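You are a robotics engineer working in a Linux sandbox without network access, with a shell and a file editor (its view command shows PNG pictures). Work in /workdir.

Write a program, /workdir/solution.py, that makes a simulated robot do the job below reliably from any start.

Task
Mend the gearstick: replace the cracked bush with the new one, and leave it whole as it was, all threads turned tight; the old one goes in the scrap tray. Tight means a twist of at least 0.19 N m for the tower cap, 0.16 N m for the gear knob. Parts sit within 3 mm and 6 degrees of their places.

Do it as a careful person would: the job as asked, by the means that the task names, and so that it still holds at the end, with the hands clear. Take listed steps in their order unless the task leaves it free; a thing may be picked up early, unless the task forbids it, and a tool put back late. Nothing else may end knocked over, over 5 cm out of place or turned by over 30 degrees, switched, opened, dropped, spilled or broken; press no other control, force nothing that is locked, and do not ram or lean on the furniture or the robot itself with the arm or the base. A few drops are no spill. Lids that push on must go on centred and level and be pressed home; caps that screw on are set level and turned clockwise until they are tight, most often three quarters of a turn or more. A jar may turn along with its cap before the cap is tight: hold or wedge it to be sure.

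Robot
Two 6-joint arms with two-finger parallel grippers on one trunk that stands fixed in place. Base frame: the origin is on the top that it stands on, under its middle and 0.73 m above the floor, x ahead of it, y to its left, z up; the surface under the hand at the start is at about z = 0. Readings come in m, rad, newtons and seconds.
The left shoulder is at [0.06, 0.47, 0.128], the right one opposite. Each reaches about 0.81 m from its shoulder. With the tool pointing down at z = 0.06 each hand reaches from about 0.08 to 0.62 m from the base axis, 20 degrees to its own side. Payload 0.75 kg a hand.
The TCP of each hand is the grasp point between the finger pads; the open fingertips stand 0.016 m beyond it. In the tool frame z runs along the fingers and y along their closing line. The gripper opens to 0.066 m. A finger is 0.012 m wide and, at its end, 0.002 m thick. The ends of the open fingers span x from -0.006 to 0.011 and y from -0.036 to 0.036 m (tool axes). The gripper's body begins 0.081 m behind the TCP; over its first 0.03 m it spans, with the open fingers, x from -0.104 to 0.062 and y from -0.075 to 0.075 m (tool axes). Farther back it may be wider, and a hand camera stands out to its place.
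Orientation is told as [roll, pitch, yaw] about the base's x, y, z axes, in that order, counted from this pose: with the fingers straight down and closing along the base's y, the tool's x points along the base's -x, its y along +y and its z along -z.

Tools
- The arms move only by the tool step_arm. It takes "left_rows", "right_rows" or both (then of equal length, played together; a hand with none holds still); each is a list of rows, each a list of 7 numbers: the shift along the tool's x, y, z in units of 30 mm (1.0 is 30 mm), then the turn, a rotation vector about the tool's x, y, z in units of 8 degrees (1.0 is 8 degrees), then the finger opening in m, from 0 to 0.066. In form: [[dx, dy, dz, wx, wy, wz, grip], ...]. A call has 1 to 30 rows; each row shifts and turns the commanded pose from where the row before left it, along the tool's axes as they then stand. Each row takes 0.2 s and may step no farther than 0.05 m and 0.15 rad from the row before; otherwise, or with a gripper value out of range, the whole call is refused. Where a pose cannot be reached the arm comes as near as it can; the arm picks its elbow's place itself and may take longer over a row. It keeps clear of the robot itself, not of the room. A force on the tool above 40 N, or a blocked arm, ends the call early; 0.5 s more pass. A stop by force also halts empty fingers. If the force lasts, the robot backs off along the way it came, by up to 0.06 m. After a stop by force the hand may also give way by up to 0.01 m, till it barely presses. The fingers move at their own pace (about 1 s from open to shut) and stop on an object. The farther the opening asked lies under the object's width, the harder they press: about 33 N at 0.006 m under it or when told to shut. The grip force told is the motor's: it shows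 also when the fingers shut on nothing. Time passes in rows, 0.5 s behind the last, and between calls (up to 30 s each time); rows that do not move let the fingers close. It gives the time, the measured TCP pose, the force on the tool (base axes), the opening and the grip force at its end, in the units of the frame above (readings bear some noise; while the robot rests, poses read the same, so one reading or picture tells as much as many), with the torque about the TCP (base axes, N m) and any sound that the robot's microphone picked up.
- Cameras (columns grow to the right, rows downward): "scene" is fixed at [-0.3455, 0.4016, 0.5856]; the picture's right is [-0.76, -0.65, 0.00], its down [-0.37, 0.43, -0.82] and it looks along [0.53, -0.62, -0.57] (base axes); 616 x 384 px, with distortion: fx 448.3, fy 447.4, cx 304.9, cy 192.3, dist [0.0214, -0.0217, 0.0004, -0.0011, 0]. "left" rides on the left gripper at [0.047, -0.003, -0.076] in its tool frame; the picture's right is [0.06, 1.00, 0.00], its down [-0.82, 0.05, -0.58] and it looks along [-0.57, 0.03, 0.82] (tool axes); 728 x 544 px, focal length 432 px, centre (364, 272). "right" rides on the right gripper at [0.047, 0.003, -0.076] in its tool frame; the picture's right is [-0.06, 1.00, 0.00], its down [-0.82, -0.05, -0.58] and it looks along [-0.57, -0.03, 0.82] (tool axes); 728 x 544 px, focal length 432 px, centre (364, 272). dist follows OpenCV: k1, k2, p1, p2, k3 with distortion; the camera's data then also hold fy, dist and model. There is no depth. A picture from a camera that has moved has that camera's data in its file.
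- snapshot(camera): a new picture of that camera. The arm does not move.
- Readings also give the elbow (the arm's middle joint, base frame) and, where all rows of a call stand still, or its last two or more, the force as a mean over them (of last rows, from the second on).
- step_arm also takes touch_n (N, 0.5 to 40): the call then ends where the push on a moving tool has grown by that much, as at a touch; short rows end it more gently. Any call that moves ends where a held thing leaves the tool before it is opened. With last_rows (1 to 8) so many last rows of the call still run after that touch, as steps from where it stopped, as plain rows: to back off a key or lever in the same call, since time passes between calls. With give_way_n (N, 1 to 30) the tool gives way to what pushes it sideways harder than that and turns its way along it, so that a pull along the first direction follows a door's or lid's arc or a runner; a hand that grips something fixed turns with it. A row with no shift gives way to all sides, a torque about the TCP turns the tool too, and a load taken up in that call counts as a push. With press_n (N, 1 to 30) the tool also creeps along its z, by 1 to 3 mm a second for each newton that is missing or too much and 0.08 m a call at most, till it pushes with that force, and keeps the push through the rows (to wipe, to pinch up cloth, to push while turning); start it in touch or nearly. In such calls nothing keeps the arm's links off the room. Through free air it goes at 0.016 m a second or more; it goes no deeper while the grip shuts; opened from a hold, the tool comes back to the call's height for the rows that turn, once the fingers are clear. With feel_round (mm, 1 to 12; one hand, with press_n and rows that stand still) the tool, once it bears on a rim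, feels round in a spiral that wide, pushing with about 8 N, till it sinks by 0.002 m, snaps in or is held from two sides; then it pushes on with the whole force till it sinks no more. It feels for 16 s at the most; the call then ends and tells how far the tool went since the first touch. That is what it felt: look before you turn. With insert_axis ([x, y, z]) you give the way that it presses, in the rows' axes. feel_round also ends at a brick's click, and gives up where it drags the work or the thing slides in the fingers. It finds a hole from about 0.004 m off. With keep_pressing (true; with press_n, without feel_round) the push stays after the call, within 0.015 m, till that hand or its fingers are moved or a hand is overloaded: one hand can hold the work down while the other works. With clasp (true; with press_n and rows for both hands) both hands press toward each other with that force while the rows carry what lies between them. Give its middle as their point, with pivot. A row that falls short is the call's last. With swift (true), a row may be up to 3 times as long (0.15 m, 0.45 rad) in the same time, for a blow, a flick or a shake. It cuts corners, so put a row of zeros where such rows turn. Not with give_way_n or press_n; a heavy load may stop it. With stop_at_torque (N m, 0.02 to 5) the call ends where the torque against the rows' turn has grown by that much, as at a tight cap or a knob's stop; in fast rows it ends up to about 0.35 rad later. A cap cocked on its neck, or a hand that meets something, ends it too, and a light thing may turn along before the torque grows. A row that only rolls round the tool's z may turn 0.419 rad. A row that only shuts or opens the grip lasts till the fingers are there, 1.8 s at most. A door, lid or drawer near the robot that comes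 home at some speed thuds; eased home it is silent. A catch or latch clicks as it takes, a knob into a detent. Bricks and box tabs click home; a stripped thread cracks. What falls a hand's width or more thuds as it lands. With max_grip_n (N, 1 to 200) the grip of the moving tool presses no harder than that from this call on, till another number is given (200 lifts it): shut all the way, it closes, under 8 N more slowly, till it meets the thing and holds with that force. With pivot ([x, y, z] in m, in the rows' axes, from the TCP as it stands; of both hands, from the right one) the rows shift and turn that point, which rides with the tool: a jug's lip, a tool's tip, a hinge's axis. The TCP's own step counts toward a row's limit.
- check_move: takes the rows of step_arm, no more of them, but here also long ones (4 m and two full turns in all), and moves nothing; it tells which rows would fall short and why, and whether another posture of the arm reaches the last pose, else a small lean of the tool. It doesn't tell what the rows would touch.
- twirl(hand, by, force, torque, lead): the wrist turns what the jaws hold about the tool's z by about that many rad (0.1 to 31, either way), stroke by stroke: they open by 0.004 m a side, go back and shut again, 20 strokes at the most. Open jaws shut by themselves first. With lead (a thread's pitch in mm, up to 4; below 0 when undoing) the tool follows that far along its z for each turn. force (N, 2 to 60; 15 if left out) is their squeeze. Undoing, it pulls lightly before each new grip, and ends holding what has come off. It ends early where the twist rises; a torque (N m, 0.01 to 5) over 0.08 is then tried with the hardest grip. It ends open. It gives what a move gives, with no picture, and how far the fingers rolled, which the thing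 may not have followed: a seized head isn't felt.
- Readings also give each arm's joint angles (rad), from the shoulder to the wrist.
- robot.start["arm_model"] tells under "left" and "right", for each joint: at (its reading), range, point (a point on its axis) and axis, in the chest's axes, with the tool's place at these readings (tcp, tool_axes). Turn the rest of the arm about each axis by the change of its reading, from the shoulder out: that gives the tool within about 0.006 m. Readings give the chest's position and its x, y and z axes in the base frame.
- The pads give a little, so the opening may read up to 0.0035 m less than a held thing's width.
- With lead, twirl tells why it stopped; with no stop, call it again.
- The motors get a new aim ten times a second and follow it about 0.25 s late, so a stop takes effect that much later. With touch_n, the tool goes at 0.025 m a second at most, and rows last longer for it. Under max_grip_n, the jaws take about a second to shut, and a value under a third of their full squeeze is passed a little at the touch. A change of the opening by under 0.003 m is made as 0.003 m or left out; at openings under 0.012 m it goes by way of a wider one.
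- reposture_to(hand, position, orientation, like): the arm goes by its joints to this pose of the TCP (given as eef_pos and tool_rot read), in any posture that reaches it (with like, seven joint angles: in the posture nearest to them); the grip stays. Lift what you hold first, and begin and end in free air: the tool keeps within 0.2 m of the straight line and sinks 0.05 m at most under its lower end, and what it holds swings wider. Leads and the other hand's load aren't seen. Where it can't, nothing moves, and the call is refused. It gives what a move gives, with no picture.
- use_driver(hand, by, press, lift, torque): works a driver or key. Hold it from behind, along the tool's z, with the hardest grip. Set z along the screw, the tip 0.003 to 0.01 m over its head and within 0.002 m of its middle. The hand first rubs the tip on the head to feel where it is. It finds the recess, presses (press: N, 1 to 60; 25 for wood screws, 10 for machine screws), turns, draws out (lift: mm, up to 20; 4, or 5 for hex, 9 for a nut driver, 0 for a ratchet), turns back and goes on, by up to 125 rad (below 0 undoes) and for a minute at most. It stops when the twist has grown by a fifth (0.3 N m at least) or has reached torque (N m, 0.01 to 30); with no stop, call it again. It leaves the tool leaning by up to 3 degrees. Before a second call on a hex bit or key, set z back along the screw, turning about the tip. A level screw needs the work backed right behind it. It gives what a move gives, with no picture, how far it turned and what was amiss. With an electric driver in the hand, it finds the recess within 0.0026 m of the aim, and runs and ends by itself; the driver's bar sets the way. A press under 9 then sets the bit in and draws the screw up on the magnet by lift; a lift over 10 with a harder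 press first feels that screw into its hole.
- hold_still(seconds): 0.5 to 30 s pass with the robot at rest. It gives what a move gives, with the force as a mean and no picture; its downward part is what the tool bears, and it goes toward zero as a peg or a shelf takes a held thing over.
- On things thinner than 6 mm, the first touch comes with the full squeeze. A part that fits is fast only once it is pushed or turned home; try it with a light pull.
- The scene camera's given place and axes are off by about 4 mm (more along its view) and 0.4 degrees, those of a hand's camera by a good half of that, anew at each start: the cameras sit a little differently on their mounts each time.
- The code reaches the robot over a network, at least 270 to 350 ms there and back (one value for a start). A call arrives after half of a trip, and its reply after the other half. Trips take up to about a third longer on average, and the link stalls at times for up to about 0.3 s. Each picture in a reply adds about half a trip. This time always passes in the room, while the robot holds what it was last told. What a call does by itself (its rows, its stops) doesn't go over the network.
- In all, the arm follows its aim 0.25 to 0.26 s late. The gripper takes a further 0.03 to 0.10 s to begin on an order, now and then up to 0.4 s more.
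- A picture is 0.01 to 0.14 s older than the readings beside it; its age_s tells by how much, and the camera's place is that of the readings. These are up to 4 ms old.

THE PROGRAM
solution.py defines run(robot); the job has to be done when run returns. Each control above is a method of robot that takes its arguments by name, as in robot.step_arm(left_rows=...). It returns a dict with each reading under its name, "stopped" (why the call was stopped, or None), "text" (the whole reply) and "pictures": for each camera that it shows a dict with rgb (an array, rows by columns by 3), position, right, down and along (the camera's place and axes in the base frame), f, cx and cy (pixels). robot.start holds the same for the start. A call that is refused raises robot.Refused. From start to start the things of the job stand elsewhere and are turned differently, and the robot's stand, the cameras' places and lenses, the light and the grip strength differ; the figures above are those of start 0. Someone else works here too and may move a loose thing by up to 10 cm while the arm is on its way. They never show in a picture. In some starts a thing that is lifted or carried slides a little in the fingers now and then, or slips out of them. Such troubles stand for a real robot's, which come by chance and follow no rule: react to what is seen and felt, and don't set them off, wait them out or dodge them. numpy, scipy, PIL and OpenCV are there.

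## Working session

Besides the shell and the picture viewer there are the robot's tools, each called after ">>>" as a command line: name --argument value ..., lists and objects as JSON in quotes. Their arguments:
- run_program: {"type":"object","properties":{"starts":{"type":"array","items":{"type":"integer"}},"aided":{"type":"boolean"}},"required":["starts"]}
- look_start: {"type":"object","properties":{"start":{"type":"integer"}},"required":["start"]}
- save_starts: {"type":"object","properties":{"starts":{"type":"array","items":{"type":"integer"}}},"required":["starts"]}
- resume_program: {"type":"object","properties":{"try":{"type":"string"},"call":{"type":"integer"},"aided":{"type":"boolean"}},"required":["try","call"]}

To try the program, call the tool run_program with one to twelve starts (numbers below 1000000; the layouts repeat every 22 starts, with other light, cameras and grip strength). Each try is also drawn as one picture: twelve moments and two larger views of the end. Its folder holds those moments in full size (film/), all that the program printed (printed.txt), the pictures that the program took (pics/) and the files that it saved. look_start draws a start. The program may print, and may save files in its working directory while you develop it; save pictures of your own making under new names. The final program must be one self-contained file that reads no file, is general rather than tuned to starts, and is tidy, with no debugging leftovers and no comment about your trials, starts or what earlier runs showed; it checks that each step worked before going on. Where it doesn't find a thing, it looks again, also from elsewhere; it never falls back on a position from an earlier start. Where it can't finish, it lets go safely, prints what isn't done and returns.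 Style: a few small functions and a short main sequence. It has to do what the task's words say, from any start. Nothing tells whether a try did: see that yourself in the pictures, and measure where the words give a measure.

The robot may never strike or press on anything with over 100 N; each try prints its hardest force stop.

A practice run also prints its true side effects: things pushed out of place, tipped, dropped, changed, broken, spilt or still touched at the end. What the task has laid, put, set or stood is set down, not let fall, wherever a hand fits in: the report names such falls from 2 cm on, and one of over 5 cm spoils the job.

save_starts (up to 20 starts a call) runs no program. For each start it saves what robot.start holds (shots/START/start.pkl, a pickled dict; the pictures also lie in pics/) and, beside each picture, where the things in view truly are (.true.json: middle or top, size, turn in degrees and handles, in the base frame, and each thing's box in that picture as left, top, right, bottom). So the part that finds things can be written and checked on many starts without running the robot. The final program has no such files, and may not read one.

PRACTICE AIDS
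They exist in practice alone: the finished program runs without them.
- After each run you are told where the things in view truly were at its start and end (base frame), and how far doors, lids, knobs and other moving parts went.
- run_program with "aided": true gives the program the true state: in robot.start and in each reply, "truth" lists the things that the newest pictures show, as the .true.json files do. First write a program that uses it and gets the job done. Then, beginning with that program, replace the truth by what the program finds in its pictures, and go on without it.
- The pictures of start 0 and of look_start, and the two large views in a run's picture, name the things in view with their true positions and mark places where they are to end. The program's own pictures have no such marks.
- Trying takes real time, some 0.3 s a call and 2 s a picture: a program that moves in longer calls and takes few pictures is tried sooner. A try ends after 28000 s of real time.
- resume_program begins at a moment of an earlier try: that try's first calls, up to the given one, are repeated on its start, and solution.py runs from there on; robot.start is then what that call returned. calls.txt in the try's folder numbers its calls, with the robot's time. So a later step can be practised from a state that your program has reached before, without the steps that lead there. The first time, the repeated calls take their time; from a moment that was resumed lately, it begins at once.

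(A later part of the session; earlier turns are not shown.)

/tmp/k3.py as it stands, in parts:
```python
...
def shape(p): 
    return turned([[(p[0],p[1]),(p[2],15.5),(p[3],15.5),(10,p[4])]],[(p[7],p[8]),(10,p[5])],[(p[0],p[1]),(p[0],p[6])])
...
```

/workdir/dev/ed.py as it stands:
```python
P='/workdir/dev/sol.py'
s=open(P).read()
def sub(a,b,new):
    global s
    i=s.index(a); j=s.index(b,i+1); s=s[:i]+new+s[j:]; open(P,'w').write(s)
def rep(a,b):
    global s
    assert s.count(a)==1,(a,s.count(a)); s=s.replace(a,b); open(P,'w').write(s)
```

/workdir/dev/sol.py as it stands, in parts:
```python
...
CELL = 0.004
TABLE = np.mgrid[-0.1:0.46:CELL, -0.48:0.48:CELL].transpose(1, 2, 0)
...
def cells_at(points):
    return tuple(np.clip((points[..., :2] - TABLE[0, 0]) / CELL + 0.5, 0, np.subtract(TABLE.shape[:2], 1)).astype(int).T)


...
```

```bash
cd /workdir; sed -n 420,820p dev/sol.py
```

```text
    x, y = TABLE[..., 0], TABLE[..., 1] * hand.sign
    lever, trunk, shoulder = (norm(TABLE - p[:2], axis=2) for p in (hand.gear[:, 3], np.zeros(2), hand.pivots[0]))
    allowed = (0.05 < x) & (x < 0.3) & (y > 0.04) & (lever > 0.12) & (trunk > 0.15) & (shoulder > 0.25)
    merit = allowed * (np.minimum(room, 0.052) - 0.02 * (lever + np.maximum(0.15 - x, 0)))
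    return np.r_[TABLE.reshape(-1, 2)[merit.argmax()], 0] if merit.max() > 0.028 else None


# ---------------------------------------------------------------- moving

OPEN, EMPTY = 0.066, 0.011      # the widest opening; under the other the fingers hold no part
CARRY = 0.22            # height of the TCP at which the hand and its load clear the gearstick
REACH = 0.53            # how far from its shoulder the hand gets at that height
STROKE = 2.85           # how far the wrist rolls either way
MAX_LEAN = 0.65         # how far the hand may lean next to the table
ELBOW_ROOM = 0.525      # how far to the left the wall lets an elbow go
LINK, WRIST = 0.303, 0.2    # lengths of upper arm and forearm, and from the wrist to the TCP
STIFFNESS = 1300        # N per metre that the command lies beyond a touch
JOINTS = [0, 1, 3, 4, 5, 6]
DEAD_BAND = np.array([3, 9, 4.5, 1, 0.5, 3]) / 1000     # how far friction makes each joint trail its command


def clearance(points, posts):
    """How far points stay from upright posts, each a place, a radius and a height; more than 2 cm doesn't count."""
    return min([0.02] + [np.maximum(norm(points[:, :2] - p[:2], axis=1) - r, points[:, 2] - z).min()
                         for p, r, z in posts])


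class Hand:
    """One arm. Its poses are corrected by what its camera has seen of the gearstick."""

    def __init__(self, robot, side, parked):
        self.robot, self.side, self.sign = robot, side, 1 if side == 'left' else -1
        self.parked = parked        # where loose parts were last seen or put
        model = robot.start['arm_model'][side]
        self.zeros, self.axes = np.array(model['at'])[JOINTS], np.array(model['axis'])[JOINTS]
        self.pivots = np.array(model['point'])[JOINTS] + robot.start['chest position']
        self.skew, self.sag, self.trail = np.eye(3), 0.0, np.zeros(6)
        self.opening, self.load, self.hold = OPEN, None, None       # the part held, and its pose in tool axes
        self.gear = self.mat = self.spot = self.other = None
        self.read(robot.start)
        picture = robot.start['pictures'][side]
        axes = Rotation.from_matrix(np.transpose([picture[k] for k in ('right', 'down', 'along')])).as_matrix()
        self.mount = inv(self.tool) @ pose(axes, picture['position'])

    def read(self, reply):
        self.angles = np.array(reply[self.side + '_joint angles'])[JOINTS]
        R = Rotation.from_euler('xyz', reply[self.side + '_tool_rot']).as_matrix() @ pointing_down(0)
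        self.reading = pose(R, reply[self.side + '_eef_pos'])
        self.width = reply[self.side + '_width']
        self.push, self.twist = reply[self.side + '_ft_force'][2], reply[self.side + '_moment'][2]

    @property
    def tool(self):
        swing = turn(self.axes[0] * self.angles[0])
        return pose(swing @ self.skew @ swing.T @ self.reading[:3, :3], self.reading[:3, 3] + Z * self.sag)

    def set_gear(self, seen, yaw):
        """Correct the hand's pose so that the gearstick as seen stands level on the table, turned by yaw."""
        fix, swing, tcp = turn(Z * yaw) @ seen[:3, :3].T, turn(self.axes[0] * self.angles[0]), self.tool[:3, 3]
        foot = tcp + fix @ (seen[:3, 3] - tcp)
        self.skew, self.sag = swing.T @ fix @ swing @ self.skew, self.sag - foot[2]
        self.gear = pose(turn(Z * yaw), foot * (1, 1, 0))

    def look(self, in_tool_axes=False):
        picture = self.robot.snapshot(camera=self.side)['pictures'][self.side]
        if self.mat is None:
            self.mat = mat_tone(picture['rgb'])
        tool = pose() if in_tool_axes else self.tool
        view = View(picture, tool @ self.mount, self.mat)
        view.hidden = view.silhouette(fingers(self.width), tool, 3)
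        if self.load and not in_tool_axes:
            view.hidden |= view.silhouette(self.load.shape.solids, tool @ self.hold, 6)
        return view

    def jacobian(self):
        T, columns = pose(), []
        for axis, pivot, angle in zip(self.axes, self.pivots, self.angles - self.zeros):
            w = T[:3, :3] @ axis
            columns.append(np.r_[np.cross(w, self.reading[:3, 3] - apply(T, pivot)), w])
            T = T @ pose(turn(axis * angle), pivot) @ pose(p=-pivot)
        return np.transpose(columns)

    def error(self, target):
        tool = self.tool
        return np.r_[target[:3, 3] - tool[:3, 3], rotvec(target[:3, :3] @ tool[:3, :3].T)]

    def row(self, shift=(0, 0, 0), spin=(0, 0, 0)):
        return [*np.divide(shift, 0.03).tolist(), *(np.degrees(spin) / 8).tolist(), self.opening]

    def play(self, rows, **options):
        for first in range(0, len(rows), 30):
            reply = self.robot.step_arm(**{self.side + '_rows': rows[first:first + 30]}, **options)
            self.read(reply)
            if reply['stopped']:
                self.trail = np.zeros(6)
                raise Mishap(reply['stopped'])
            if self.load and self.width < EMPTY:
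                raise Mishap(f'the {self.load.name} is not in the fingers')

    def shift(self, motion):
        """Shift and turn the command by six numbers in base axes."""
        step, spin = self.reading[:3, :3].T @ motion[:3], self.tool[:3, :3].T @ motion[3:]
        n = 1 + int(max(norm(step) / 0.03, norm(spin) / 0.13))
        self.play([self.row(turn(-spin * i / n) @ step / n, spin / n) for i in range(n)] + [self.row()])

    def nudge(self, target):
        """One move to the target, with an allowance for the joints that have to reverse."""
        J, error, before = self.jacobian(), self.error(target), self.angles
        wanted = np.linalg.solve(J, error)
        trail = np.where(abs(wanted) > 0.002, np.sign(wanted) * DEAD_BAND, self.trail)
        self.shift(error + J @ (trail - self.trail))
        went = self.angles - before
        self.trail = np.where(abs(went) > 0.003, np.sign(went) * DEAD_BAND,
                              np.clip(trail + wanted - went, -DEAD_BAND, DEAD_BAND))

    def go(self, target, tolerance=0.001):
        for _ in range(6):
            self.nudge(target)
            error = self.error(target)
            if self.push > 22:
                self.ease(self.push)
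                raise Mishap(f'the {self.side} hand has met something')
            if norm(error * (1, 1, 0.7, 0.06, 0.06, 0.02)) < 1.2 * tolerance:
                return
        if norm(error[:3]) > tolerance + 0.004:
            raise Mishap(f'the {self.side} hand did not get where it was sent')

    def slide(self, target, step=0.004):
        """Go straight up or down to the target in short steps; False if something holds the hand back."""
        way, lag = np.sign(target[2, 3] - self.tool[2, 3]), 0.0
        while (left := way * (target[2, 3] - self.tool[2, 3])) > 0.002:
            z = self.tool[2, 3] + way * min(step, left + 0.001)
            self.nudge(at_height(target, z))
            lag = max(0.0, lag + way * (z - self.tool[2, 3]))
            if lag > 0.005 and -way * self.push > (11 if way > 0 else 8) or lag > 0.03:
                self.shift(np.r_[-Z * way * lag, 0, 0, 0])
                return False
        return True

    def touch_down(self, target):
        """Sink towards the target till the push on the hand rises; returns by how many newtons."""
        pushes = []
        while self.tool[2, 3] > target[2, 3] and len(pushes) < 30:
            self.nudge(at_height(target, self.tool[2, 3] - 0.003))
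            pushes.append(self.push)
            friction = max(np.median(pushes[:4]), 3)
            if len(pushes) > 2 and self.push > friction + 5:
                return self.push - friction
        raise Mishap(f'the {self.load.name} found nothing to rest on')

    def ease(self, push):
        """Take this much push off the command."""
        self.shift(np.r_[Z * push / STIFFNESS, 0, 0, 0])

    def stir(self, radius, angle):
        """Go round a small level circle while turning by this angle."""
        path = [radius * turn(Z * phase) @ X for phase in np.linspace(0, 2 * np.pi, 9)]
        steps, spin = np.diff([0 * X, *path, 0 * X], axis=0), Z * angle / 10
        self.play([self.row(turn(-spin * i) @ step, spin) for i, step in enumerate(steps)] + [self.row()])

    def roll(self, angle, pitch=0.0):
        """Turn clockwise about the tool's axis, following a thread."""
        n = 1 + int(abs(angle) / 0.41)
        self.play([self.row(Z * pitch * angle / n / (2 * np.pi), Z * angle / n)] * n)

    def release(self, opening=OPEN):
        self.opening, self.load = min(opening, OPEN), None
        self.play([self.row()])

    def grasp(self, part, place, squeeze):
        place = inv(self.tool) @ place
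        across = abs(place[1, 2]) < 0.5
        self.opening, self.load = 0.0, part
        self.hold = pose(pointing_down(0, -tilt_of(place)) if across else place[:3, :3], place[:3, 3] * (1, 0, 1))
        for _ in range(5):
            before = self.width
            self.play([self.row()], max_grip_n=squeeze)
            if before - 0.001 < self.width < part.width + 0.008:
                return

    def bearing(self, point):
        return heading(point - self.pivots[0])

    def over(self, point, z, wrist=0.0, back=0.0):
        """Pointing down at height z, this much short of a point as seen from the shoulder."""
        bearing = self.bearing(point)
        return at_height(pose(pointing_down(bearing + wrist), point - back * turn(Z * bearing) @ X), z)

    def wrist_at(self, T):
        return wrap(heading(T[:3, 1]) - np.pi / 2 - self.bearing(T[:3, 3]))

    def elbow_y(self, T):
        reach = T[:3, 3] - WRIST * T[:3, 2] - self.pivots[1]
        slope = np.arctan2(reach[2], norm(reach[:2])) + np.arccos(min(norm(reach) / (2 * LINK), 1))
        return self.pivots[1, 1] + LINK * np.cos(slope) * np.sin(heading(reach))

    def aloft(self, T):
        """This pose set upright at carrying height, within reach and with the elbow off the wall."""
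        too_far = max(norm((T[:3, 3] - self.pivots[0])[:2]) - REACH, 0)
        T = self.over(T[:3, 3], max(T[2, 3], CARRY), self.wrist_at(T), too_far)
        while self.elbow_y(T) > ELBOW_ROOM - 0.015:
            T = moved(T, -Y * 0.005)
        return T

    def route(self, target):
        """Poses on the way to the target: up, round without passing the wrist's stop, across."""
        tool = self.tool
        if norm(self.error(target) * (1, 1, 0, 0.1, 0.1, 0.1)) < 0.025:
            return []
        swing = self.wrist_at(target) - self.wrist_at(tool)
        halfway = pose(turn(Z * swing / 2) @ tool[:3, :3], (tool[:3, 3] + target[:3, 3]) / 2)
        far = abs(swing) > 2 or norm(self.error(target)[:2]) > 0.15
        return [self.aloft(T) for T in [tool] * int(tool[2, 3] < CARRY - 0.008) + [halfway] * int(far) + [target]]

    def fly(self, target, tolerance):
        for T in self.route(target):
            self.go(T, 0.008)
        if norm(self.error(target)[:3]) > tolerance or norm(self.error(target)[3:]) > 0.05:
            self.go(target, tolerance)

    def rest(self):
        home = self.over(np.array([0.29, 0.33 * self.sign, 0]), 0.24)
        if norm(self.error(home)[:3]) > 0.04:
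            self.fly(home, 0.02)

    def travel(self, target, tolerance=0.006):
        self.other.rest()
        self.fly(target, tolerance)

    def can_reach(self, target):
        poses = [self.tool] + self.route(target) + [target]
        steps = [inv(a) @ b for a, b in zip(poses, poses[1:])]
        rows = [self.row(T[:3, 3], rotvec(T[:3, :3])) for T in steps]
        return 'short' not in self.robot.check_move(**{self.side + '_rows': rows})['text']

    def choose(self, part, options):
        """Of these (merit, pose) pairs for a part near the table, a good pose that is in reach and has room."""
        stack = max([TOWER_TOP] + [top_of(other) for other in below(part)])
        fixed = [(self.gear[:3, 3], 0.005, LEVER_TIP), (self.gear[:3, 3], 0.027, stack), (np.zeros(3), 0.03, 1)]
        loose = [(p, other.width / 2, 0.055) for other, p in self.parked.items() if other is not part]
        body, ranked = np.vstack([GRIPPER, *fingers(min(part.width + 0.03, OPEN), FINGER[:5])]), []
        for merit, T in options:
            way = T, T @ pose(p=-Z * 0.07), moved(T, Z * 0.05)
            points = np.vstack([apply(P, body) for P in way])
            room = min(clearance(points, fixed), ELBOW_ROOM - max(map(self.elbow_y, way)))
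            if room > 0.003 and abs(self.wrist_at(T)) < STROKE:
                room = min(room, clearance(points, loose))
                ranked.append((200 * (merit - (room < 0)) + 300 * room - abs(self.wrist_at(T)), T))
        for _, T in sorted(ranked, key=lambda option: -option[0]):
            if self.can_reach(T):
                return T
        raise Mishap(f'the {self.side} hand has no room')


# ---------------------------------------------------------------- finding one's way

# The hand's x, y and wrist angle.
LOOKOUTS = [(0.16, 0.24, 0), (0.19, 0.19, -2.4), (0.19, 0.19, 1.6), (0.07, 0.21, 0), (0.34, 0.24, 0.5),
            (0.34, 0.31, 0.8), (0.42, 0.39, 1.2)]


def survey(hand):
    """Views that between them cover the hand's side of the table."""
    for x, y, wrist in LOOKOUTS:
        hand.travel(hand.over(np.array([x, y * hand.sign, 0]), 0.35, wrist * hand.sign), 0.015)
        yield hand.look()


def calibrate_camera(hand):
    """Find where the camera sits from where it sees the fingers."""
    shapes = [Shape(fingers(OPEN, FINGER[:5]), [], [])]
    guesses = [guess for z in np.linspace(-0.012, 0.012, 7) for guess in around(pose(p=Z * z), 0.004)]
    for _ in survey(hand):
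        view = hand.look(in_tool_axes=True)
        view.hidden[:] = 0
        view.image = np.maximum(view.image, 0.6 * np.exp(hand.mat[2] / 2))      # hides the edges within a finger
        fits = [view.fit_from(shapes, guess, (0.002,) * 6, (24, 16, 9, 6, 4, 3, 2, 2)) for guess in guesses]
        T, score = max(fits, key=lambda fit: fit[1] * len(view.outline(shapes, fit[0])[0]))
        if score > 0.42:
            hand.mount = inv(T) @ hand.mount
            return
    raise Mishap(f'the {hand.side} camera does not see the fingers')


def find_gearstick(hand, parts):
    for view in survey(hand):
        plate = find_plate(view)
        if plate is not None:
            hand.travel(hand.over(plate[:3, 3], 0.28, back=0.15), 0.015)
            view = hand.look()
            plate = find_plate(view)
        if plate is not None:
            leaning = [plate @ pose(turn([a, b, 0])) for a, b in product((0, -0.06, 0.06), repeat=2)]
            T, score = view.fit(gearstick(parts), leaning, (0.02,) * 3 + (0.1,) * 3)
            if score > 0.5:
                return hand.set_gear(T, heading(T[:3, 0]))
    raise Mishap('the gearstick is not to be seen')


def locate(hand, parts, tilt=FIXED, step=0.004):
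    """Update the gearstick's place from a new view and return that; None if it is not where it was."""
    view = hand.look()
    T, score = view.fit(gearstick(parts), around(hand.gear, step), (0.005, 0.005, 0.002, tilt, tilt, 0.05))
    if score < 0.45:
        return None
    tool = hand.tool
    hand.set_gear(T, heading(T[:3, 0]))
    view.camera = hand.tool @ inv(tool) @ view.camera
    return view


def inspect(hand, parts, back=0.06, **doubts):
    """A close view of the gearstick, which is searched for if need be."""
    for again in (hand.gear is None, True):
        if again:
            find_gearstick(hand, parts)
        hand.travel(hand.over(hand.gear[:3, 3], CARRY, back=back))
        view = locate(hand, parts, **doubts)
        if view:
            return view
    raise Mishap('the gearstick cannot be made out')


def calibrate(hand):
    """Find the hand's tilt from the upright gearstick, and its yaw from two views some way apart."""
    hand.skew, hand.sag, hand.gear = np.eye(3), 0.0, None
    hand.release()
    calibrate_camera(hand)
    read, seen = [], []
    for back in (0.16, 0.03):
        inspect(hand, STACK, back, tilt=0.03, step=0.009)
        read.append(hand.tool[:3, 3])
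        seen.append(apply(inv(hand.gear), hand.tool[:3, 3]))
    hand.set_gear(hand.gear, heading(read[1] - read[0]) - heading(seen[1] - seen[0]))


def height_on_lever(hand, part, expected):
    """How far above its seat the part is; None if it is not on the lever."""
    view = inspect(hand, below(part) + [part] * expected)
    if part is not KNOB:
        view.hidden |= view.silhouette(lever_above(top_of(part)).solids, hand.gear, 2)
    guesses = [moved(hand.gear, Z * (part.seat + rise)) for rise in (0, 0.004, 0.008, 0.014)]
    T, match = view.fit_part(part, guesses, (0.0003, 0.0003, 0.004, 0.005, 0.005, FIXED))
    if match < 0.2 or T[2, 3] < part.seat - 2 * part.slack:
        return None
    return T[2, 3] - part.seat if part is not NEW_BUSH or view.is_plain(part.shape.tops[0], T) else None


def check_hold(hand):
    """Measure how the load sits in the fingers."""
    view, part = hand.look(in_tool_axes=True), hand.load
    if part is GAITER:
        squash = (1, np.clip((hand.width + 0.001) / part.width, 0.82, 1), 1)
        part = replace(part, shape=Shape(*([body * squash for body in group] for group in part.shape)))
    slid = [pose(turn(Y * angle) @ hand.hold[:3, :3], hand.hold[:3, 3] + Z * down)
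            for angle, down in ((0.25, 0.003), (-0.25, 0.003), (0, 0.011))]
    T, _ = view.fit_part(part, around(hand.hold, 0.004, (X, Z)), (0.003, 0.0005, 0.003, 0.01, 0.05, 0.01),
                         [guess for start in slid for guess in around(start, 0.004, (X, Z))])
    if T is None:
        raise Mishap(f'the {hand.load.name} cannot be made out in the fingers')
    hand.hold = T


def holds_squarely(hand):
    """Whether the load sits well enough to go on the lever; a threaded one has to run true with the wrist."""
    part, (x, _, z) = hand.load, hand.hold[:3, 3]
    tilt, off = (0.06, 0.003) if part.pitch else (0.15, 0.006)
    return -hand.hold[2, 2] > np.cos(tilt) and abs(x) < off and abs(z - part.grip) < 0.005


# ---------------------------------------------------------------- parts on the table

YAWS = np.radians(np.arange(0, 360, 15))


def opening_for(part, place, T):
    """An opening that leaves a centimetre on each side of the part."""
    return min(np.ptp(apply(place, np.vstack(part.shape.solids)) @ T[:3, 1]) + 0.02, OPEN)


def snag(T, opening, heights):
    """The height of the highest thing that the fingers would come down on at this pose."""
    edges = np.linspace(FINGER[1:4], FINGER[[0, 4, 4]], 12).reshape(-1, 3)
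    points = apply(T, np.vstack(fingers(opening, edges)))
    under = heights[cells_at(points)]
    return np.max(under * (points[:, 2] < under))


def grasps(part, place, heights=np.zeros(TABLE.shape[:2])):
    """Tool poses that close across a part or on its ends, each after its merit: best is down the part's axis."""
    axis = place[:3, 2] if abs(place[2, 2]) < 0.99 else Z * np.sign(place[2, 2])
    leans = {0, 0.3, MAX_LEAN, min(np.arccos(axis[2]), MAX_LEAN)}
    middle, options = apply(place, Z * part.bulk), []
    for yaw, lean in product(YAWS + heading(axis), leans | {-lean for lean in leans}):
        R = pointing_down(yaw, lean)
        aligned, end_on = -R[:, 2] @ axis, abs(R[:, 1] @ axis)
        off_table = (lowest(part, place) + 0.021 - middle[2]) / np.cos(lean)
        T = pose(R, middle - R[:, 2] * (part.grip - part.bulk if aligned > 0.97 else max(0.007, off_table)))
        if not 0.08 < end_on < 0.97 and (obstacle := snag(T, opening_for(part, place, T), heights)) < TRAY_RIM:
            options.append((aligned - 0.2 * end_on - (obstacle > 0), T))
    return options
```

```bash
cd /workdir; sed -n 820,1200p dev/sol.py
```

```text
    return options


def approach(hand, part, middle):
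    """Go to just before a loose part, looking till two views agree on how it lies; returns its pose."""
    hand.travel(hand.choose(part, grasps(part, pose(p=middle))) @ pose(p=-Z * 0.07), 0.004)
    view = hand.look()
    place = find_part(view, part, hand.gear, middle, 0.14)
    for _ in range(4):
        if place is None or lowest(part, place) < -0.007:
            break
        hand.travel(hand.choose(part, grasps(part, place, relief(view, part, place))) @ pose(p=-Z * 0.045), 0.004)
        before, place = place, find_part(hand.look(), part, hand.gear, apply(place, Z * part.bulk), 0.04)
        if place is not None and place[:3, 2] @ before[:3, 2] > 0.98 and norm((place - before)[:3, 3]) < 0.012:
            return place
    raise Mishap(f'the {part.name} is not as it was seen')


def pick_up(hand, part, middle):
    hand.release(part.width + 0.03)
    place = approach(hand, part, middle)
    target = min((T for _, T in grasps(part, place)), key=lambda T: norm(hand.error(T)[3:]))
    if norm(hand.error(target)[3:]) > 0.3:
        raise Mishap(f'the {part.name} lies otherwise than it seemed')
    hand.release(opening_for(part, place, target))
    hand.go(target @ pose(p=-Z * 0.012), 0.002)
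    hand.go(target)
    hand.grasp(part, place, part.squeeze)
    hand.parked.pop(part, None)
    hand.go(moved(hand.tool, Z * 0.04), 0.006)
    check_hold(hand)


def placings(hand, spot):
    """Tool poses that put the load on the spot, each after its merit.

    Best is upright, next lying with its top away from the lever; it should not have far to topple.
    """
    lean, away = np.clip(tilt_of(hand.hold), -MAX_LEAN, MAX_LEAN), spot - hand.gear[:3, 3]
    options = []
    for yaw, share in product(YAWS, (1, 0.7, 0)):
        R = pointing_down(yaw, share * lean)
        place = pose(R) @ hand.hold
        tilt = np.arccos(np.clip(place[2, 2], -1, 1))
        stable = round(tilt / (np.pi / 2)) * np.pi / 2
        merit = np.cos(stable) - 1.5 * abs(tilt - stable) + 0.1 * place[:3, 2] @ away / norm(away)
        options.append((merit, pose(R, spot - place[:3, 3] * (1, 1, 0) - Z * lowest(hand.load, place))))
    return options


def set_down(hand, spot):
    part = hand.load
    target = hand.choose(part, placings(hand, spot))
    hand.travel(moved(target, Z * 0.033), 0.003)
    hand.ease(hand.touch_down(moved(target, -Z * 0.02)))
    if hand.tool[2, 3] > target[2, 3] + 0.023:
        raise Mishap(f'the place for the {part.name} is taken')
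    hand.release(part.width + 0.018)
    hand.parked[part] = spot
    hand.go(hand.tool @ pose(p=-Z * 0.05), 0.008)
    hand.release()


def find_spot(hand):
    for view in survey(hand):
        hand.spot = free_spot(view, hand)
        if hand.spot is not None:
            return
    raise Mishap('there is no free place on the table')


def park(hand):
    if hand.spot is None:
        find_spot(hand)
    spot, hand.spot = hand.spot, None
    set_down(hand, spot)


def search(hands, part):
    """The hand on whose side a loose part lies, and its place; the far ends of the table are searched last."""
    for within, hand in product((0.42, 0.75), hands):
        for view in survey(hand):
            place = find_part(view, part, hand.gear, X * 0.15, within)
            if place is not None:
                hand.spot = free_spot(view, hand)
                return hand if place[1, 3] * hand.sign > 0 else hand.other, place[:3, 3]
    raise Mishap(f'the {part.name} is not to be seen')


def fetch(hands, part):
    """Pick up a loose part, standing it up first if need be; returns the hand that holds it."""
    for _ in range(4):
        hand, place = search(hands, part)
        pick_up(hand, part, place)
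        if holds_squarely(hand):
            return hand
        park(hand)
    raise Mishap(f'the {part.name} does not sit squarely in the fingers')


# ---------------------------------------------------------------- parts on the lever

TIGHT = 0.4             # N m beyond the wrist's own friction: about twice what either thread needs


def grip_on_lever(hand, part, rise, wrist):
    """Take hold of a part that is this far above its seat; returns the torque it takes to roll the empty wrist."""
    foot = hand.gear[:3, 3]
    hand.release(part.width + 0.02)
    hand.roll(hand.wrist_at(hand.tool) - wrist)
    friction = abs(hand.twist)
    target = hand.over(foot, part.seat + rise + part.grip, wrist)
    if hand.tool[2, 3] > target[2, 3] + 0.02:
        hand.go(at_height(target, CARRY), 0.002)
        hand.go(moved(target, Z * 0.012), 0.002)
    hand.go(target)
    hand.grasp(part, moved(hand.gear, Z * (part.seat + rise)), max(part.squeeze, 15))
    if hand.width < 0.7 * part.width:
        hand.release(part.width + 0.02)
        raise Mishap(f'the fingers have missed the {part.name}')
    return friction


def comes_off(hand):
    return hand.slide(moved(hand.tool, Z * 0.012))


def unscrew(hand, part, rise):
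    for stroke in range(12):
        grip_on_lever(hand, part, rise, -STROKE)
        if stroke == 0 and rise > part.thread / 2 and comes_off(hand):
            return
        hand.roll(-2 * STROKE, part.pitch)
        rise = min(rise + part.pitch * STROKE / np.pi, part.thread)
        if rise > part.thread / 2 and comes_off(hand):
            return
    raise Mishap(f'the {part.name} does not come off its thread')


def unhook(hand):
    """Grip the cap if it has fallen onto the lever's tip and hangs there askew; True if so."""
    view, tip = inspect(hand, []), hand.gear[:3, 3] + Z * LEVER_TIP
    guesses = [pose(turn(Z * yaw) @ turn(X * tilt), tip - Z * 0.021) for yaw in YAWS for tilt in (0.3, 0.8)]
    place, match = view.fit_part(CAP, guesses, (0.005,) * 3 + (0.2,) * 3)
    if match < 0.4 or place[2, 3] < tip[2] - 0.045:
        return False
    targets = (pose(pointing_down(heading(k * place[:3, 2])), place[:3, 3] + Z * 0.008) for k in (1, -1))
    target = min(targets, key=lambda T: abs(hand.wrist_at(T)))
    hand.travel(at_height(target, CARRY), 0.002)
    hand.go(target)
    hand.grasp(CAP, place, CAP.squeeze)
    return True


def draw_off(hand):
    if not hand.slide(at_height(hand.tool, CARRY), 0.015):
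        raise Mishap(f'the {hand.load.name} sticks on the lever')
    check_hold(hand)


def lift_off(hand, part):
    """Take the top part off the lever and hold it clear; False if it is not on the lever."""
    rise = height_on_lever(hand, part, True)
    if rise is None:
        if not (part is CAP and unhook(hand)):
            return False
    elif part.pitch:
        unscrew(hand, part, rise)
    else:
        grip_on_lever(hand, part, rise, 0)
    draw_off(hand)
    return True


def on_lever(hand, z):
    """The tool pose that has the middle of the load on the lever's axis at height z."""
    foot, threaded = hand.gear[:3, 3], bool(hand.load.pitch)
    R = pointing_down(hand.bearing(foot) + STROKE * threaded, 0 if threaded else tilt_of(hand.hold))
    return pose(R, foot + Z * z - R @ hand.hold[:3, 3])


def slip_over(hand, z, step):
    """Lower the load over the lever to height z, trying a little to each side where it is held up."""
    for k, target in enumerate(around(on_lever(hand, z), 0.0025)):
        if k:
            hand.go(at_height(target, hand.tool[2, 3] + 0.003))
        if hand.slide(target, step):
            return
    raise Mishap(f'the {hand.load.name} does not go over the lever')


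def settle(hand, part):
    """Let the load come to rest on its seat, or press lightly on the start of its thread."""
    push = hand.touch_down(on_lever(hand, part.seat + part.thread - 0.014))
    for k in range(0 if part.pitch else 6):
        if hand.error(on_lever(hand, part.seat))[2] < -0.0025:      # it stands on the rim of its seat
            hand.stir(0.003 + 0.001 * (k // 2), 1.3 * (-1) ** k)
            push = hand.push
    hand.ease(push - 5 * bool(part.pitch))


def lower_onto_lever(hand, part):
    half = -lowest(part, pose())
    hand.travel(on_lever(hand, LEVER_TIP + half + 0.022), 0.003)
    check_hold(hand)
    if not holds_squarely(hand):
        raise Mishap(f'the {part.name} has slid in the fingers')
    if not locate(hand, below(part), step=0.002):
        raise Mishap('the gearstick is no longer where it was')
    hand.go(on_lever(hand, LEVER_TIP + half + 0.01))
    if part is not KNOB:
        slip_over(hand, LEVER_TIP - half - 0.003, 0.005)
        slip_over(hand, part.seat + part.thread + 0.016, 0.015)
    settle(hand, part)


def start_thread(hand, part):
    """Turn the load onto its thread; it is kept in the hand till a pull shows that it has caught."""
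    for _ in range(3):
        hand.roll(2 * STROKE, part.pitch)
        if not comes_off(hand):
            return
        hand.roll(-2 * STROKE)
        settle(hand, part)
    raise Mishap(f'the {part.name} does not catch its thread')


def tighten(hand, part, rise):
    """Screw a part down stroke by stroke, in smaller steps once the twist begins to rise."""
    frictions = []
    for _ in range(12):
        frictions.append(grip_on_lever(hand, part, rise, STROKE))
        hand.play([hand.row()], max_grip_n=200)
        rolled = twist = 0.0
        while rolled < 2 * STROKE - 0.15:
            step = 0.2 if twist < TIGHT / 3 else 0.08
            hand.roll(step, part.pitch)
            rolled, twist = rolled + step, hand.twist - np.median(frictions)
            if twist > TIGHT:
                return
        rise = max(rise - part.pitch * STROKE / np.pi, 0)
    raise Mishap(f'the {part.name} does not come tight')


def back_off(hand):
    hand.release(hand.width + 0.02)
    hand.go(hand.aloft(hand.tool), 0.006)
    hand.release()


# ---------------------------------------------------------------- the job

def take_off(hands, part):
    hand = hands[0]
    find_spot(hand)
    if lift_off(hand, part):
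        park(hand)
    else:
        _, hand.parked[part] = search(hands, part)


def put_on(hands, part):
    hand = hands[0]
    rise = height_on_lever(hand, part, False)
    if rise is None:
        if part is CAP and unhook(hand):
            draw_off(hand)
            park(hand)
        hand, rise = fetch(hands, part), part.thread - part.pitch
        lower_onto_lever(hand, part)
        if part.pitch:
            start_thread(hand, part)
    if part.pitch:
        tighten(hand, part, rise)
    back_off(hand)
    rise = height_on_lever(hands[0], part, True)
    if rise is None or rise > part.slack:
        take_off(hands, part)
        raise Mishap(f'the {part.name} is not on its seat')


def centre_on_tray(hand, spot):
    """Go over the scrap tray from a place near it; returns a place well inside it, or None."""
    for needed in (0.042, 0.04, 0.037, 0.034):
        hand.travel(hand.over(spot, 0.32, back=0.021), 0.01)
        before, (spot, room) = spot, reddest(hand.look())
        if room < 0.008:
            break
        if room > needed and norm(spot - before) < 0.04:
            return spot
    return None


def find_tray(hand):
    for view in survey(hand):
        spot, room = reddest(view)
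        spot = centre_on_tray(hand, spot) if room > 0.008 else None
        if spot is not None:
            return spot
    raise Mishap('the scrap tray is not to be seen')


def scrap(hands, part):
    hand = hands[1]
    spot = find_tray(hand)
    if not lift_off(hand, part) and fetch(hands[::-1], part) is not hand:
        lower_onto_lever(hand.other, part)      # the lever is where one hand can pass it to the other
        back_off(hand.other)
        if not lift_off(hand, part):
            raise Mishap(f'the {part.name} has not changed hands')
    spot = centre_on_tray(hand, spot)
    spot = find_tray(hand) if spot is None else spot
    set_down(hand, spot)
    hand.travel(hand.over(spot, 0.16, back=0.02))
    view = hand.look()
    place, _ = make_out(view, part, view.project(spot + Z * 0.014))
    if place is None or view.from_above(RED, 0)[norm(TABLE - place[:2, 3], axis=2) < 0.04].mean() < 0.4:
        raise Mishap(f'the {part.name} is not in the tray')


def check_off(hands, part):
    if height_on_lever(hands[0], part, False) is not None:
        raise Mishap(f'the {part.name} is still on the lever')


def let_go(hand):
    """Free the hand without dropping what it holds."""
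    hand.read(hand.robot.hold_still(seconds=1))
    loaded = hand.load and hand.width > EMPTY
    if loaded and norm(hand.error(hand.gear)[:2]) < 0.03:
        loaded = hand.slide(at_height(hand.tool, max(hand.tool[2, 3], CARRY)), 0.01)
    if loaded:
        with suppress(Mishap):
            check_hold(hand)
        park(hand)
    else:
        back_off(hand)


def attempt(hands, job, step, *arguments):
    """Do a step, and again after a mishap; True once it has worked."""
    for _ in range(8):
        try:
            for hand in hands:
                if hand.opening < OPEN:
                    let_go(hand)
            step(*arguments)
            return True
        except (Mishap, hands[0].robot.Refused) as mishap:
            print(f'Trouble ({job}): {mishap}')
    return False


def carry_out(hands, steps):
    """Do the steps in their order as far as that goes; returns the jobs that are not done."""
    undone = []
    for k, (job, step, *arguments) in enumerate(steps):
        if not attempt(hands, job, step, *arguments):
            if not (step is scrap and attempt(hands, job, check_off, *arguments)):
                return undone + [later[0] for later in steps[k:]]
            undone.append(job)      # a cracked bush that has gone astray does not stop the mending
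    return undone


def run(robot):
    parked = {}
    hands = left, right = Hand(robot, 'left', parked), Hand(robot, 'right', parked)
    left.other, right.other = right, left
    steps = [(f'calibrate the {hand.side} hand', calibrate, hand) for hand in (right, left)]
    steps += [(f'take off the {part.name}', take_off, hands, part) for part in (KNOB, GAITER, CAP, SPRING)]
    steps += [('scrap the cracked bush', scrap, hands, OLD_BUSH)]
    steps += [(f'put on the {part.name}', put_on, hands, part) for part in STACK]
    undone = carry_out(hands, steps)
    for hand in hands:
        attempt(hands, 'clear the hands', hand.rest)
    print('Not done: ' + ', '.join(undone) if undone else 'The gearstick is mended.')
```

```bash
cd /workdir/dev; cat mkres; cat mk; PYTHONPATH=.:$PYTHONPATH python - <<'E'
from ed import *
rep("""    return tuple(np.clip((points[..., :2] - TABLE[0, 0]) / CELL + 0.5, 0, np.subtract(TABLE.shape[:2], 1)).astype(int).T)
""","""    cells = np.int32((points[..., :2] - TABLE[0, 0]) / CELL + 0.5)
    return tuple(np.clip(cells, 0, np.subtract(TABLE.shape[:2], 1)).T)
""")
E
awk 'length>120{print FILENAME": "FNR}' sol.py; cd ..; ls tries 2>/dev/null | tail -5; ls
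```

```text
#!/usr/bin/env python3
"""mkres start first_step 'parts on lever' : solution.py for resume_program"""
import sys,pickle,os,numpy as np
os.system('/workdir/dev/mk')
S=pickle.load(open('/workdir/shots/%s/start.pkl'%sys.argv[1],'rb'))
def plain(x): return {k:plain(v) for k,v in x.items()} if isinstance(x,dict) else np.asarray(x).tolist()
open('/workdir/solution.py','a').write('''
MODEL=%r; FIRST=%s; NOW=%s; UPTO=%s
_run2=run; _insp=inspect; _co=carry_out
def inspect(h,parts,*a,**k): return _insp(h,NOW if parts is STACK else parts,*a,**k)
def carry_out(hands,steps):
    for h in hands: h.release(); h.go(h.aloft(h.tool),0.01)
    return _co(hands,steps[:2]+steps[FIRST:UPTO])
def run(robot):
    class R:
        Refused=robot.Refused
        def __getattr__(s,k): return getattr(robot,k)
    r=R(); st=dict(robot.hold_still(seconds=0.5)); st['arm_model']=MODEL
    st['pictures']={c:robot.snapshot(camera=c)['pictures'][c] for c in ('left','right')}
    r.start=st; ST['n']+=3; SHOTS.extend([dict(n=-9,side='',load=None)]*2); _run2(r)
'''%(plain(S['arm_model']),sys.argv[2],sys.argv[3],sys.argv[4] if len(sys.argv)>4 else None))
#!/bin/bash
cd /workdir; cat dev/sol.py dev/dbg.py | sed "s/^INJECT=0/INJECT=${1:-0}/" > solution.py; python3 -m py_compile solution.py
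__pycache__
dev
pics
runs
shots
solution.py
start0
sum.py
```

```bash
cd /workdir; ls runs | tail -15; sed -n 370,385p runs/062_start2009/calls.txt | cut -c1-200; cat runs/062_start2009/printed.txt | head -30; dev/mkres 2009 6 "[]" 7; cat dev/dbg.py | head -80
```

```text
061_start350
061_start351
061_start356
062_start2002
062_start2003
062_start2004
062_start2005
062_start2006
062_start2007
062_start2008
062_start2009
062_start2010
062_start2011
062_start2012
063_start2009
370 572.8 s check_move
371 574.8 s step_arm
372 578.0 s step_arm
373 581.1 s step_arm
374 583.4 s step_arm
375 583.7 s snapshot
376 588.2 s check_move
377 589.5 s step_arm
378 589.8 s snapshot
379 594.6 s hold_still
380 596.3 s step_arm
381 598.7 s step_arm
382 599.7 s step_arm
383 603.0 s step_arm
384 605.8 s step_arm
385 606.2 s snapshot
Trouble (scrap the cracked bush): stopped in row 5 (right hand): the held thing left the tool; the commanded pose is now the measured one
Trouble (scrap the cracked bush): the cracked bush is not as it was seen
Trouble (scrap the cracked bush): the cracked bush is not as it was seen
Trouble (scrap the cracked bush): the cracked bush is not as it was seen
Trouble (scrap the cracked bush): the cracked bush is not as it was seen
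Trouble (scrap the cracked bush): the cracked bush is not as it was seen
Trouble (scrap the cracked bush): the cracked bush is not as it was seen
Trouble (scrap the cracked bush): the cracked bush is not as it was seen
Not done: scrap the cracked bush, put on the new bush, put on the spring, put on the tower cap, put on the gaiter, put on the gear knob


# ================= development hooks
import pickle, sys, time, builtins, traceback
np.set_printoptions(precision=1,suppress=True,linewidth=220,floatmode='fixed')
INJECT=0
LOG=open('log.txt','w'); ST=dict(t=0,n=0,shot=-1,truth=None,depth=0); SHOTS=[]; FITS=[]
def log(*a): print('%4d %5.0f'%(ST['n'],ST['t']),' '*ST['depth']+str(a[0]),*a[1:],file=LOG,flush=True)
def f3(v): return '['+' '.join('%.1f'%x for x in v)+']'
def fp(T): return 'None' if T is None else f3(T[:3,3]*1e3)+' ax'+f3(np.degrees(np.arcsin(np.clip(T[:3,2],-1,1))))
def hs(h): return '%s p%s w%.1f Fz%.0f Mz%.2f q7 %.2f'%(h.side[0],f3(h.tool[:3,3]*1e3),h.width*1e3,h.push,h.twist,h.angles[5])
def tr(name):
    for t in ST['truth'] or []:
        if name in t['name'] and 'leaflet' not in t['name'] and 'centre' in t: return 'TRUE %s t%s'%([round(v*1e3) for v in t['centre']],t.get('tilt'))
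    return ''
class Proxy:
    def __init__(s,r): s.r=r; s.start=r.start; s.Refused=r.Refused
    def __getattr__(s,k):
        def f(**kw):
            if k=='step_arm' and ST.get('drop'):
                key=[x for x in kw if x.endswith('_rows')][0]; rows=kw[key]; ST['drop']=0; cut=int(RNG.integers(0,len(rows)))
                if cut: s.r.step_arm(**{key:rows[:cut]}); ST['n']+=1
                s.r.step_arm(**{key:[[0]*6+[0.066]]}); ST['n']+=1; kw={key:[[0]*7]*8}; log('INJECTED DROP')
            r=getattr(s.r,k)(**kw); ST['n']+=1; ST['t']=r.get('clock',ST['t'])
            if k=='snapshot': ST['shot']+=1; ST['truth']=r.get('truth'); ST['pic']=r['pictures'][kw['camera']]
            if k=='step_arm':
                skip=('head pan','stops so far','stopped','clock','left_','right_','chest','left joints allow','right joints allow','the commanded pose now')
                ex=[l for l in r['text'].split('\n') if not l.startswith(skip)]
                if ex or r['stopped']: log('!!',r['stopped'],ex)
            if k=='check_move' and 'short' in r['text']: ST['short']=ST.get('short',0)+1
            return r
        return f
def wrapfn(owner,name,post=None,pre=True):
    fn=getattr(owner,name) if not isinstance(owner,dict) else owner[name]
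    def g(*a,**k):
        if pre: log(name,*[x.name for x in a if isinstance(x,Part)],*[x.side for x in a if isinstance(x,Hand)]); ST['depth']+=1
        try: r=fn(*a,**k)
        except Mishap as e:
            if not hasattr(e,'seen'): e.seen=1; log('MISHAP',e)
            raise
        finally: ST['depth']-=pre
        if post:
            m=post(r,*a)
            if m: log(name,m)
        return r
    setattr(owner,name,g) if not isinstance(owner,dict) else owner.update({name:g})
G=globals()
for n in 'calibrate take_off put_on scrap unhook lift_off pick_up set_down lower_onto_lever start_thread tighten let_go find_gearstick'.split(): wrapfn(G,n)
def fitpost(r,v,shapes,guesses,doubt,*a):
    ST['fit']=r; FITS.append(dict(n=ST['pn'] if hasattr(v,'n')==0 else v.n,camera=v.camera.copy(),T=r[0],score=r[1],uv=v.project(v.outline(shapes,r[0])[0]).astype(np.float16),who=sys._getframe(2).f_code.co_name+'<'+sys._getframe(3).f_code.co_name))
wrapfn(View,'fit',fitpost,False)
def lookpost(v,h,*a): v.n=ST['n']; ST['pn']=v.n; SHOTS.append(dict(n=v.n,side=h.side,tool=h.tool,mount=h.mount,mat=h.mat,width=h.width,gear=h.gear,load=h.load and h.load.name,hold=h.hold,truth=ST['truth'],f=(ST['pic']['f'],ST['pic']['cx'],ST['pic']['cy'])))
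wrapfn(Hand,'look',lookpost,False)
sc=lambda:'sc%.2f'%ST['fit'][1]+ST.pop('col','')
def colpost(r,v,p,*a):
    if r[0] is not None:
        A=v.silhouette(p.shape.solids,r[0])>v.hidden; c=max((A&v.mask(p.colour)).sum()/max(A.sum(),1),1e-3); ST['fit']=(r[0],r[1]/c); ST['col']=' c%.2f'%c
        FITS.append(dict(FITS[-1],T=r[0],score=r[1]/c,uv=v.project(v.outline([p.shape],r[0])[0]).astype(np.float16),final=1))
    if r[0] is not None and sys._getframe(3).f_code.co_name=='make_out': ST.setdefault('cand',[]).append(f3(r[0][:2,3]*1e3)+sc())
wrapfn(View,'fit_part',colpost,False)
_cc=calibrate_camera
def calibrate_camera(h):
    m=h.mount; _cc(h); log('calibrate_camera',fp(m@inv(h.mount)))
wrapfn(G,'locate',lambda r,h,*a:'%s g%s yaw%.1f skew%s sag%.1f %s'%(sc(),f3(h.gear[:2,3]*1e3),np.degrees(heading(h.gear[:3,0])),f3(np.degrees(rotvec(h.skew))),h.sag*1e3,tr('gearstick')),False)
wrapfn(G,'height_on_lever',lambda r,h,p,e:'%s %s %s %s'%(p.name,r and round(r*1e3,1),sc(),tr(p.name)),False)
wrapfn(G,'check_hold',lambda r,h:'%s tilt%.1f %s %s %s'%(f3(h.hold[:3,3]*1e3),np.degrees(tilt_of(h.hold)),sc(),hs(h),tr(h.load.name)),False)
wrapfn(G,'find_part',lambda r,v,p,*a:'%s %s %s %s'%(p.name,fp(r),tr(p.name),ST.pop('cand','')),False)
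wrapfn(G,'find_plate',lambda r,*a:fp(r)[:18],False)
wrapfn(G,'free_spot',lambda r,*a:None if r is None else f3(r[:2]*1e3),False)
wrapfn(G,'make_out',lambda r,v,p,*a:'%s %s %s %s'%(fp(r[0]),sc(),tr(p.name),ST.pop('cand','') and '') if sys._getframe(2).f_code.co_name =='scrap' else None,False)
wrapfn(Hand,'stir',lambda r,h,*a:hs(h),False)
wrapfn(Hand,'grasp',lambda r,h,*a:hs(h),False)
STEPS=[]
def nudgepost(r,h,T):
    if sys._getframe(2).f_code.co_name in('slide','touch_down'): STEPS.append('%.1f/%.0f'%(h.tool[2,3]*1e3,h.push)+('w%.0f'%(h.width*1e3) if h.load is GAITER else '')+('(%.0f,%.0f)'%tuple(h.error(T)[:2]*1e3) if norm(h.error(T)[:2])>0.002 else ''))
wrapfn(Hand,'nudge',nudgepost,False)
def slidepost(r,h,T,*a):
    m='%s to %.0f %s | %s'%(r,T[2,3]*1e3,hs(h),' '.join(STEPS)); STEPS.clear(); return m
wrapfn(Hand,'slide',lambda r,h,T,*a:slidepost(r,h,T)[:999 if not r or T[2,3]<0.2 else 42],False)
wrapfn(Hand,'touch_down',lambda r,h,T:slidepost(round(r),h,T),False)
```

>>> resume_program --try "062_start2009" --call 379

```text
start 2009: the program ran to its end; ended at 995 s after 259 calls; force stops 0; side effects: none; picture: runs/065_start2009/film.png
truly, at the start (base frame, m): gearstick middle [0.18, -0.015, 0.031], turned -90.0 degrees; new bush middle [0.185, 0.155, 0.019], turned 116.0 degrees; lever gaiter middle [0.18, -0.015, 0.113], turned -90.0 degrees; tower cap middle [0.18, -0.015, 0.077], turned -90.0 degrees; gear knob middle [0.18, -0.015, 0.169], turned -90.0 degrees; scrap tray top [0.097, -0.251, 0.004], turned 107.0 degrees; gearstick leaflet middle [0.538, 0.079, 0.133], turned -104.0 degrees; spare parts board middle [0.162, 0.219, 0.005], turned -109.0 degrees; scrap tray middle [0.097, -0.251, 0.018], turned -73.0 degrees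; yellow test lead middle [0.353, -0.48, 0.003]
truly, at the end (base frame, m): gearstick middle [0.182, -0.013, 0.031], turned -88.0 degrees; gear lever rod middle [0.182, -0.013, 0.093], turned -87.0 degrees; new bush middle [0.185, 0.155, 0.019], turned 116.0 degrees; lever spring middle [0.194, 0.219, 0.017], turned -11.0 degrees; lever gaiter middle [0.289, 0.099, 0.019], turned -87.0 degrees; tower cap middle [0.123, 0.188, 0.032], turned -21.0 degrees; gear knob middle [0.292, 0.033, 0.019], turned -119.0 degrees; cracked bush middle [0.089, -0.227, 0.014], turned 26.0 degrees; scrap tray top [0.095, -0.252, 0.004], turned 109.0 degrees; red test lead middle [0.353, 0.45, 0.003]; spare parts board middle [0.162, 0.219, 0.005], turned -109.0 degrees; yellow test lead middle [0.353, -0.48, 0.003]; green test lead middle [0.353, 0.51, 0.003]; scrap tray middle [0.095, -0.252, 0.018], turned -71.0 degrees; blue test lead middle [0.353, -0.54, 0.003]; red plug middle [0.509, 0.43, 0.007], turned 90.0 degrees
Trouble (scrap the cracked bush): the right hand did not get where it was sent
The gearstick is mended.
```

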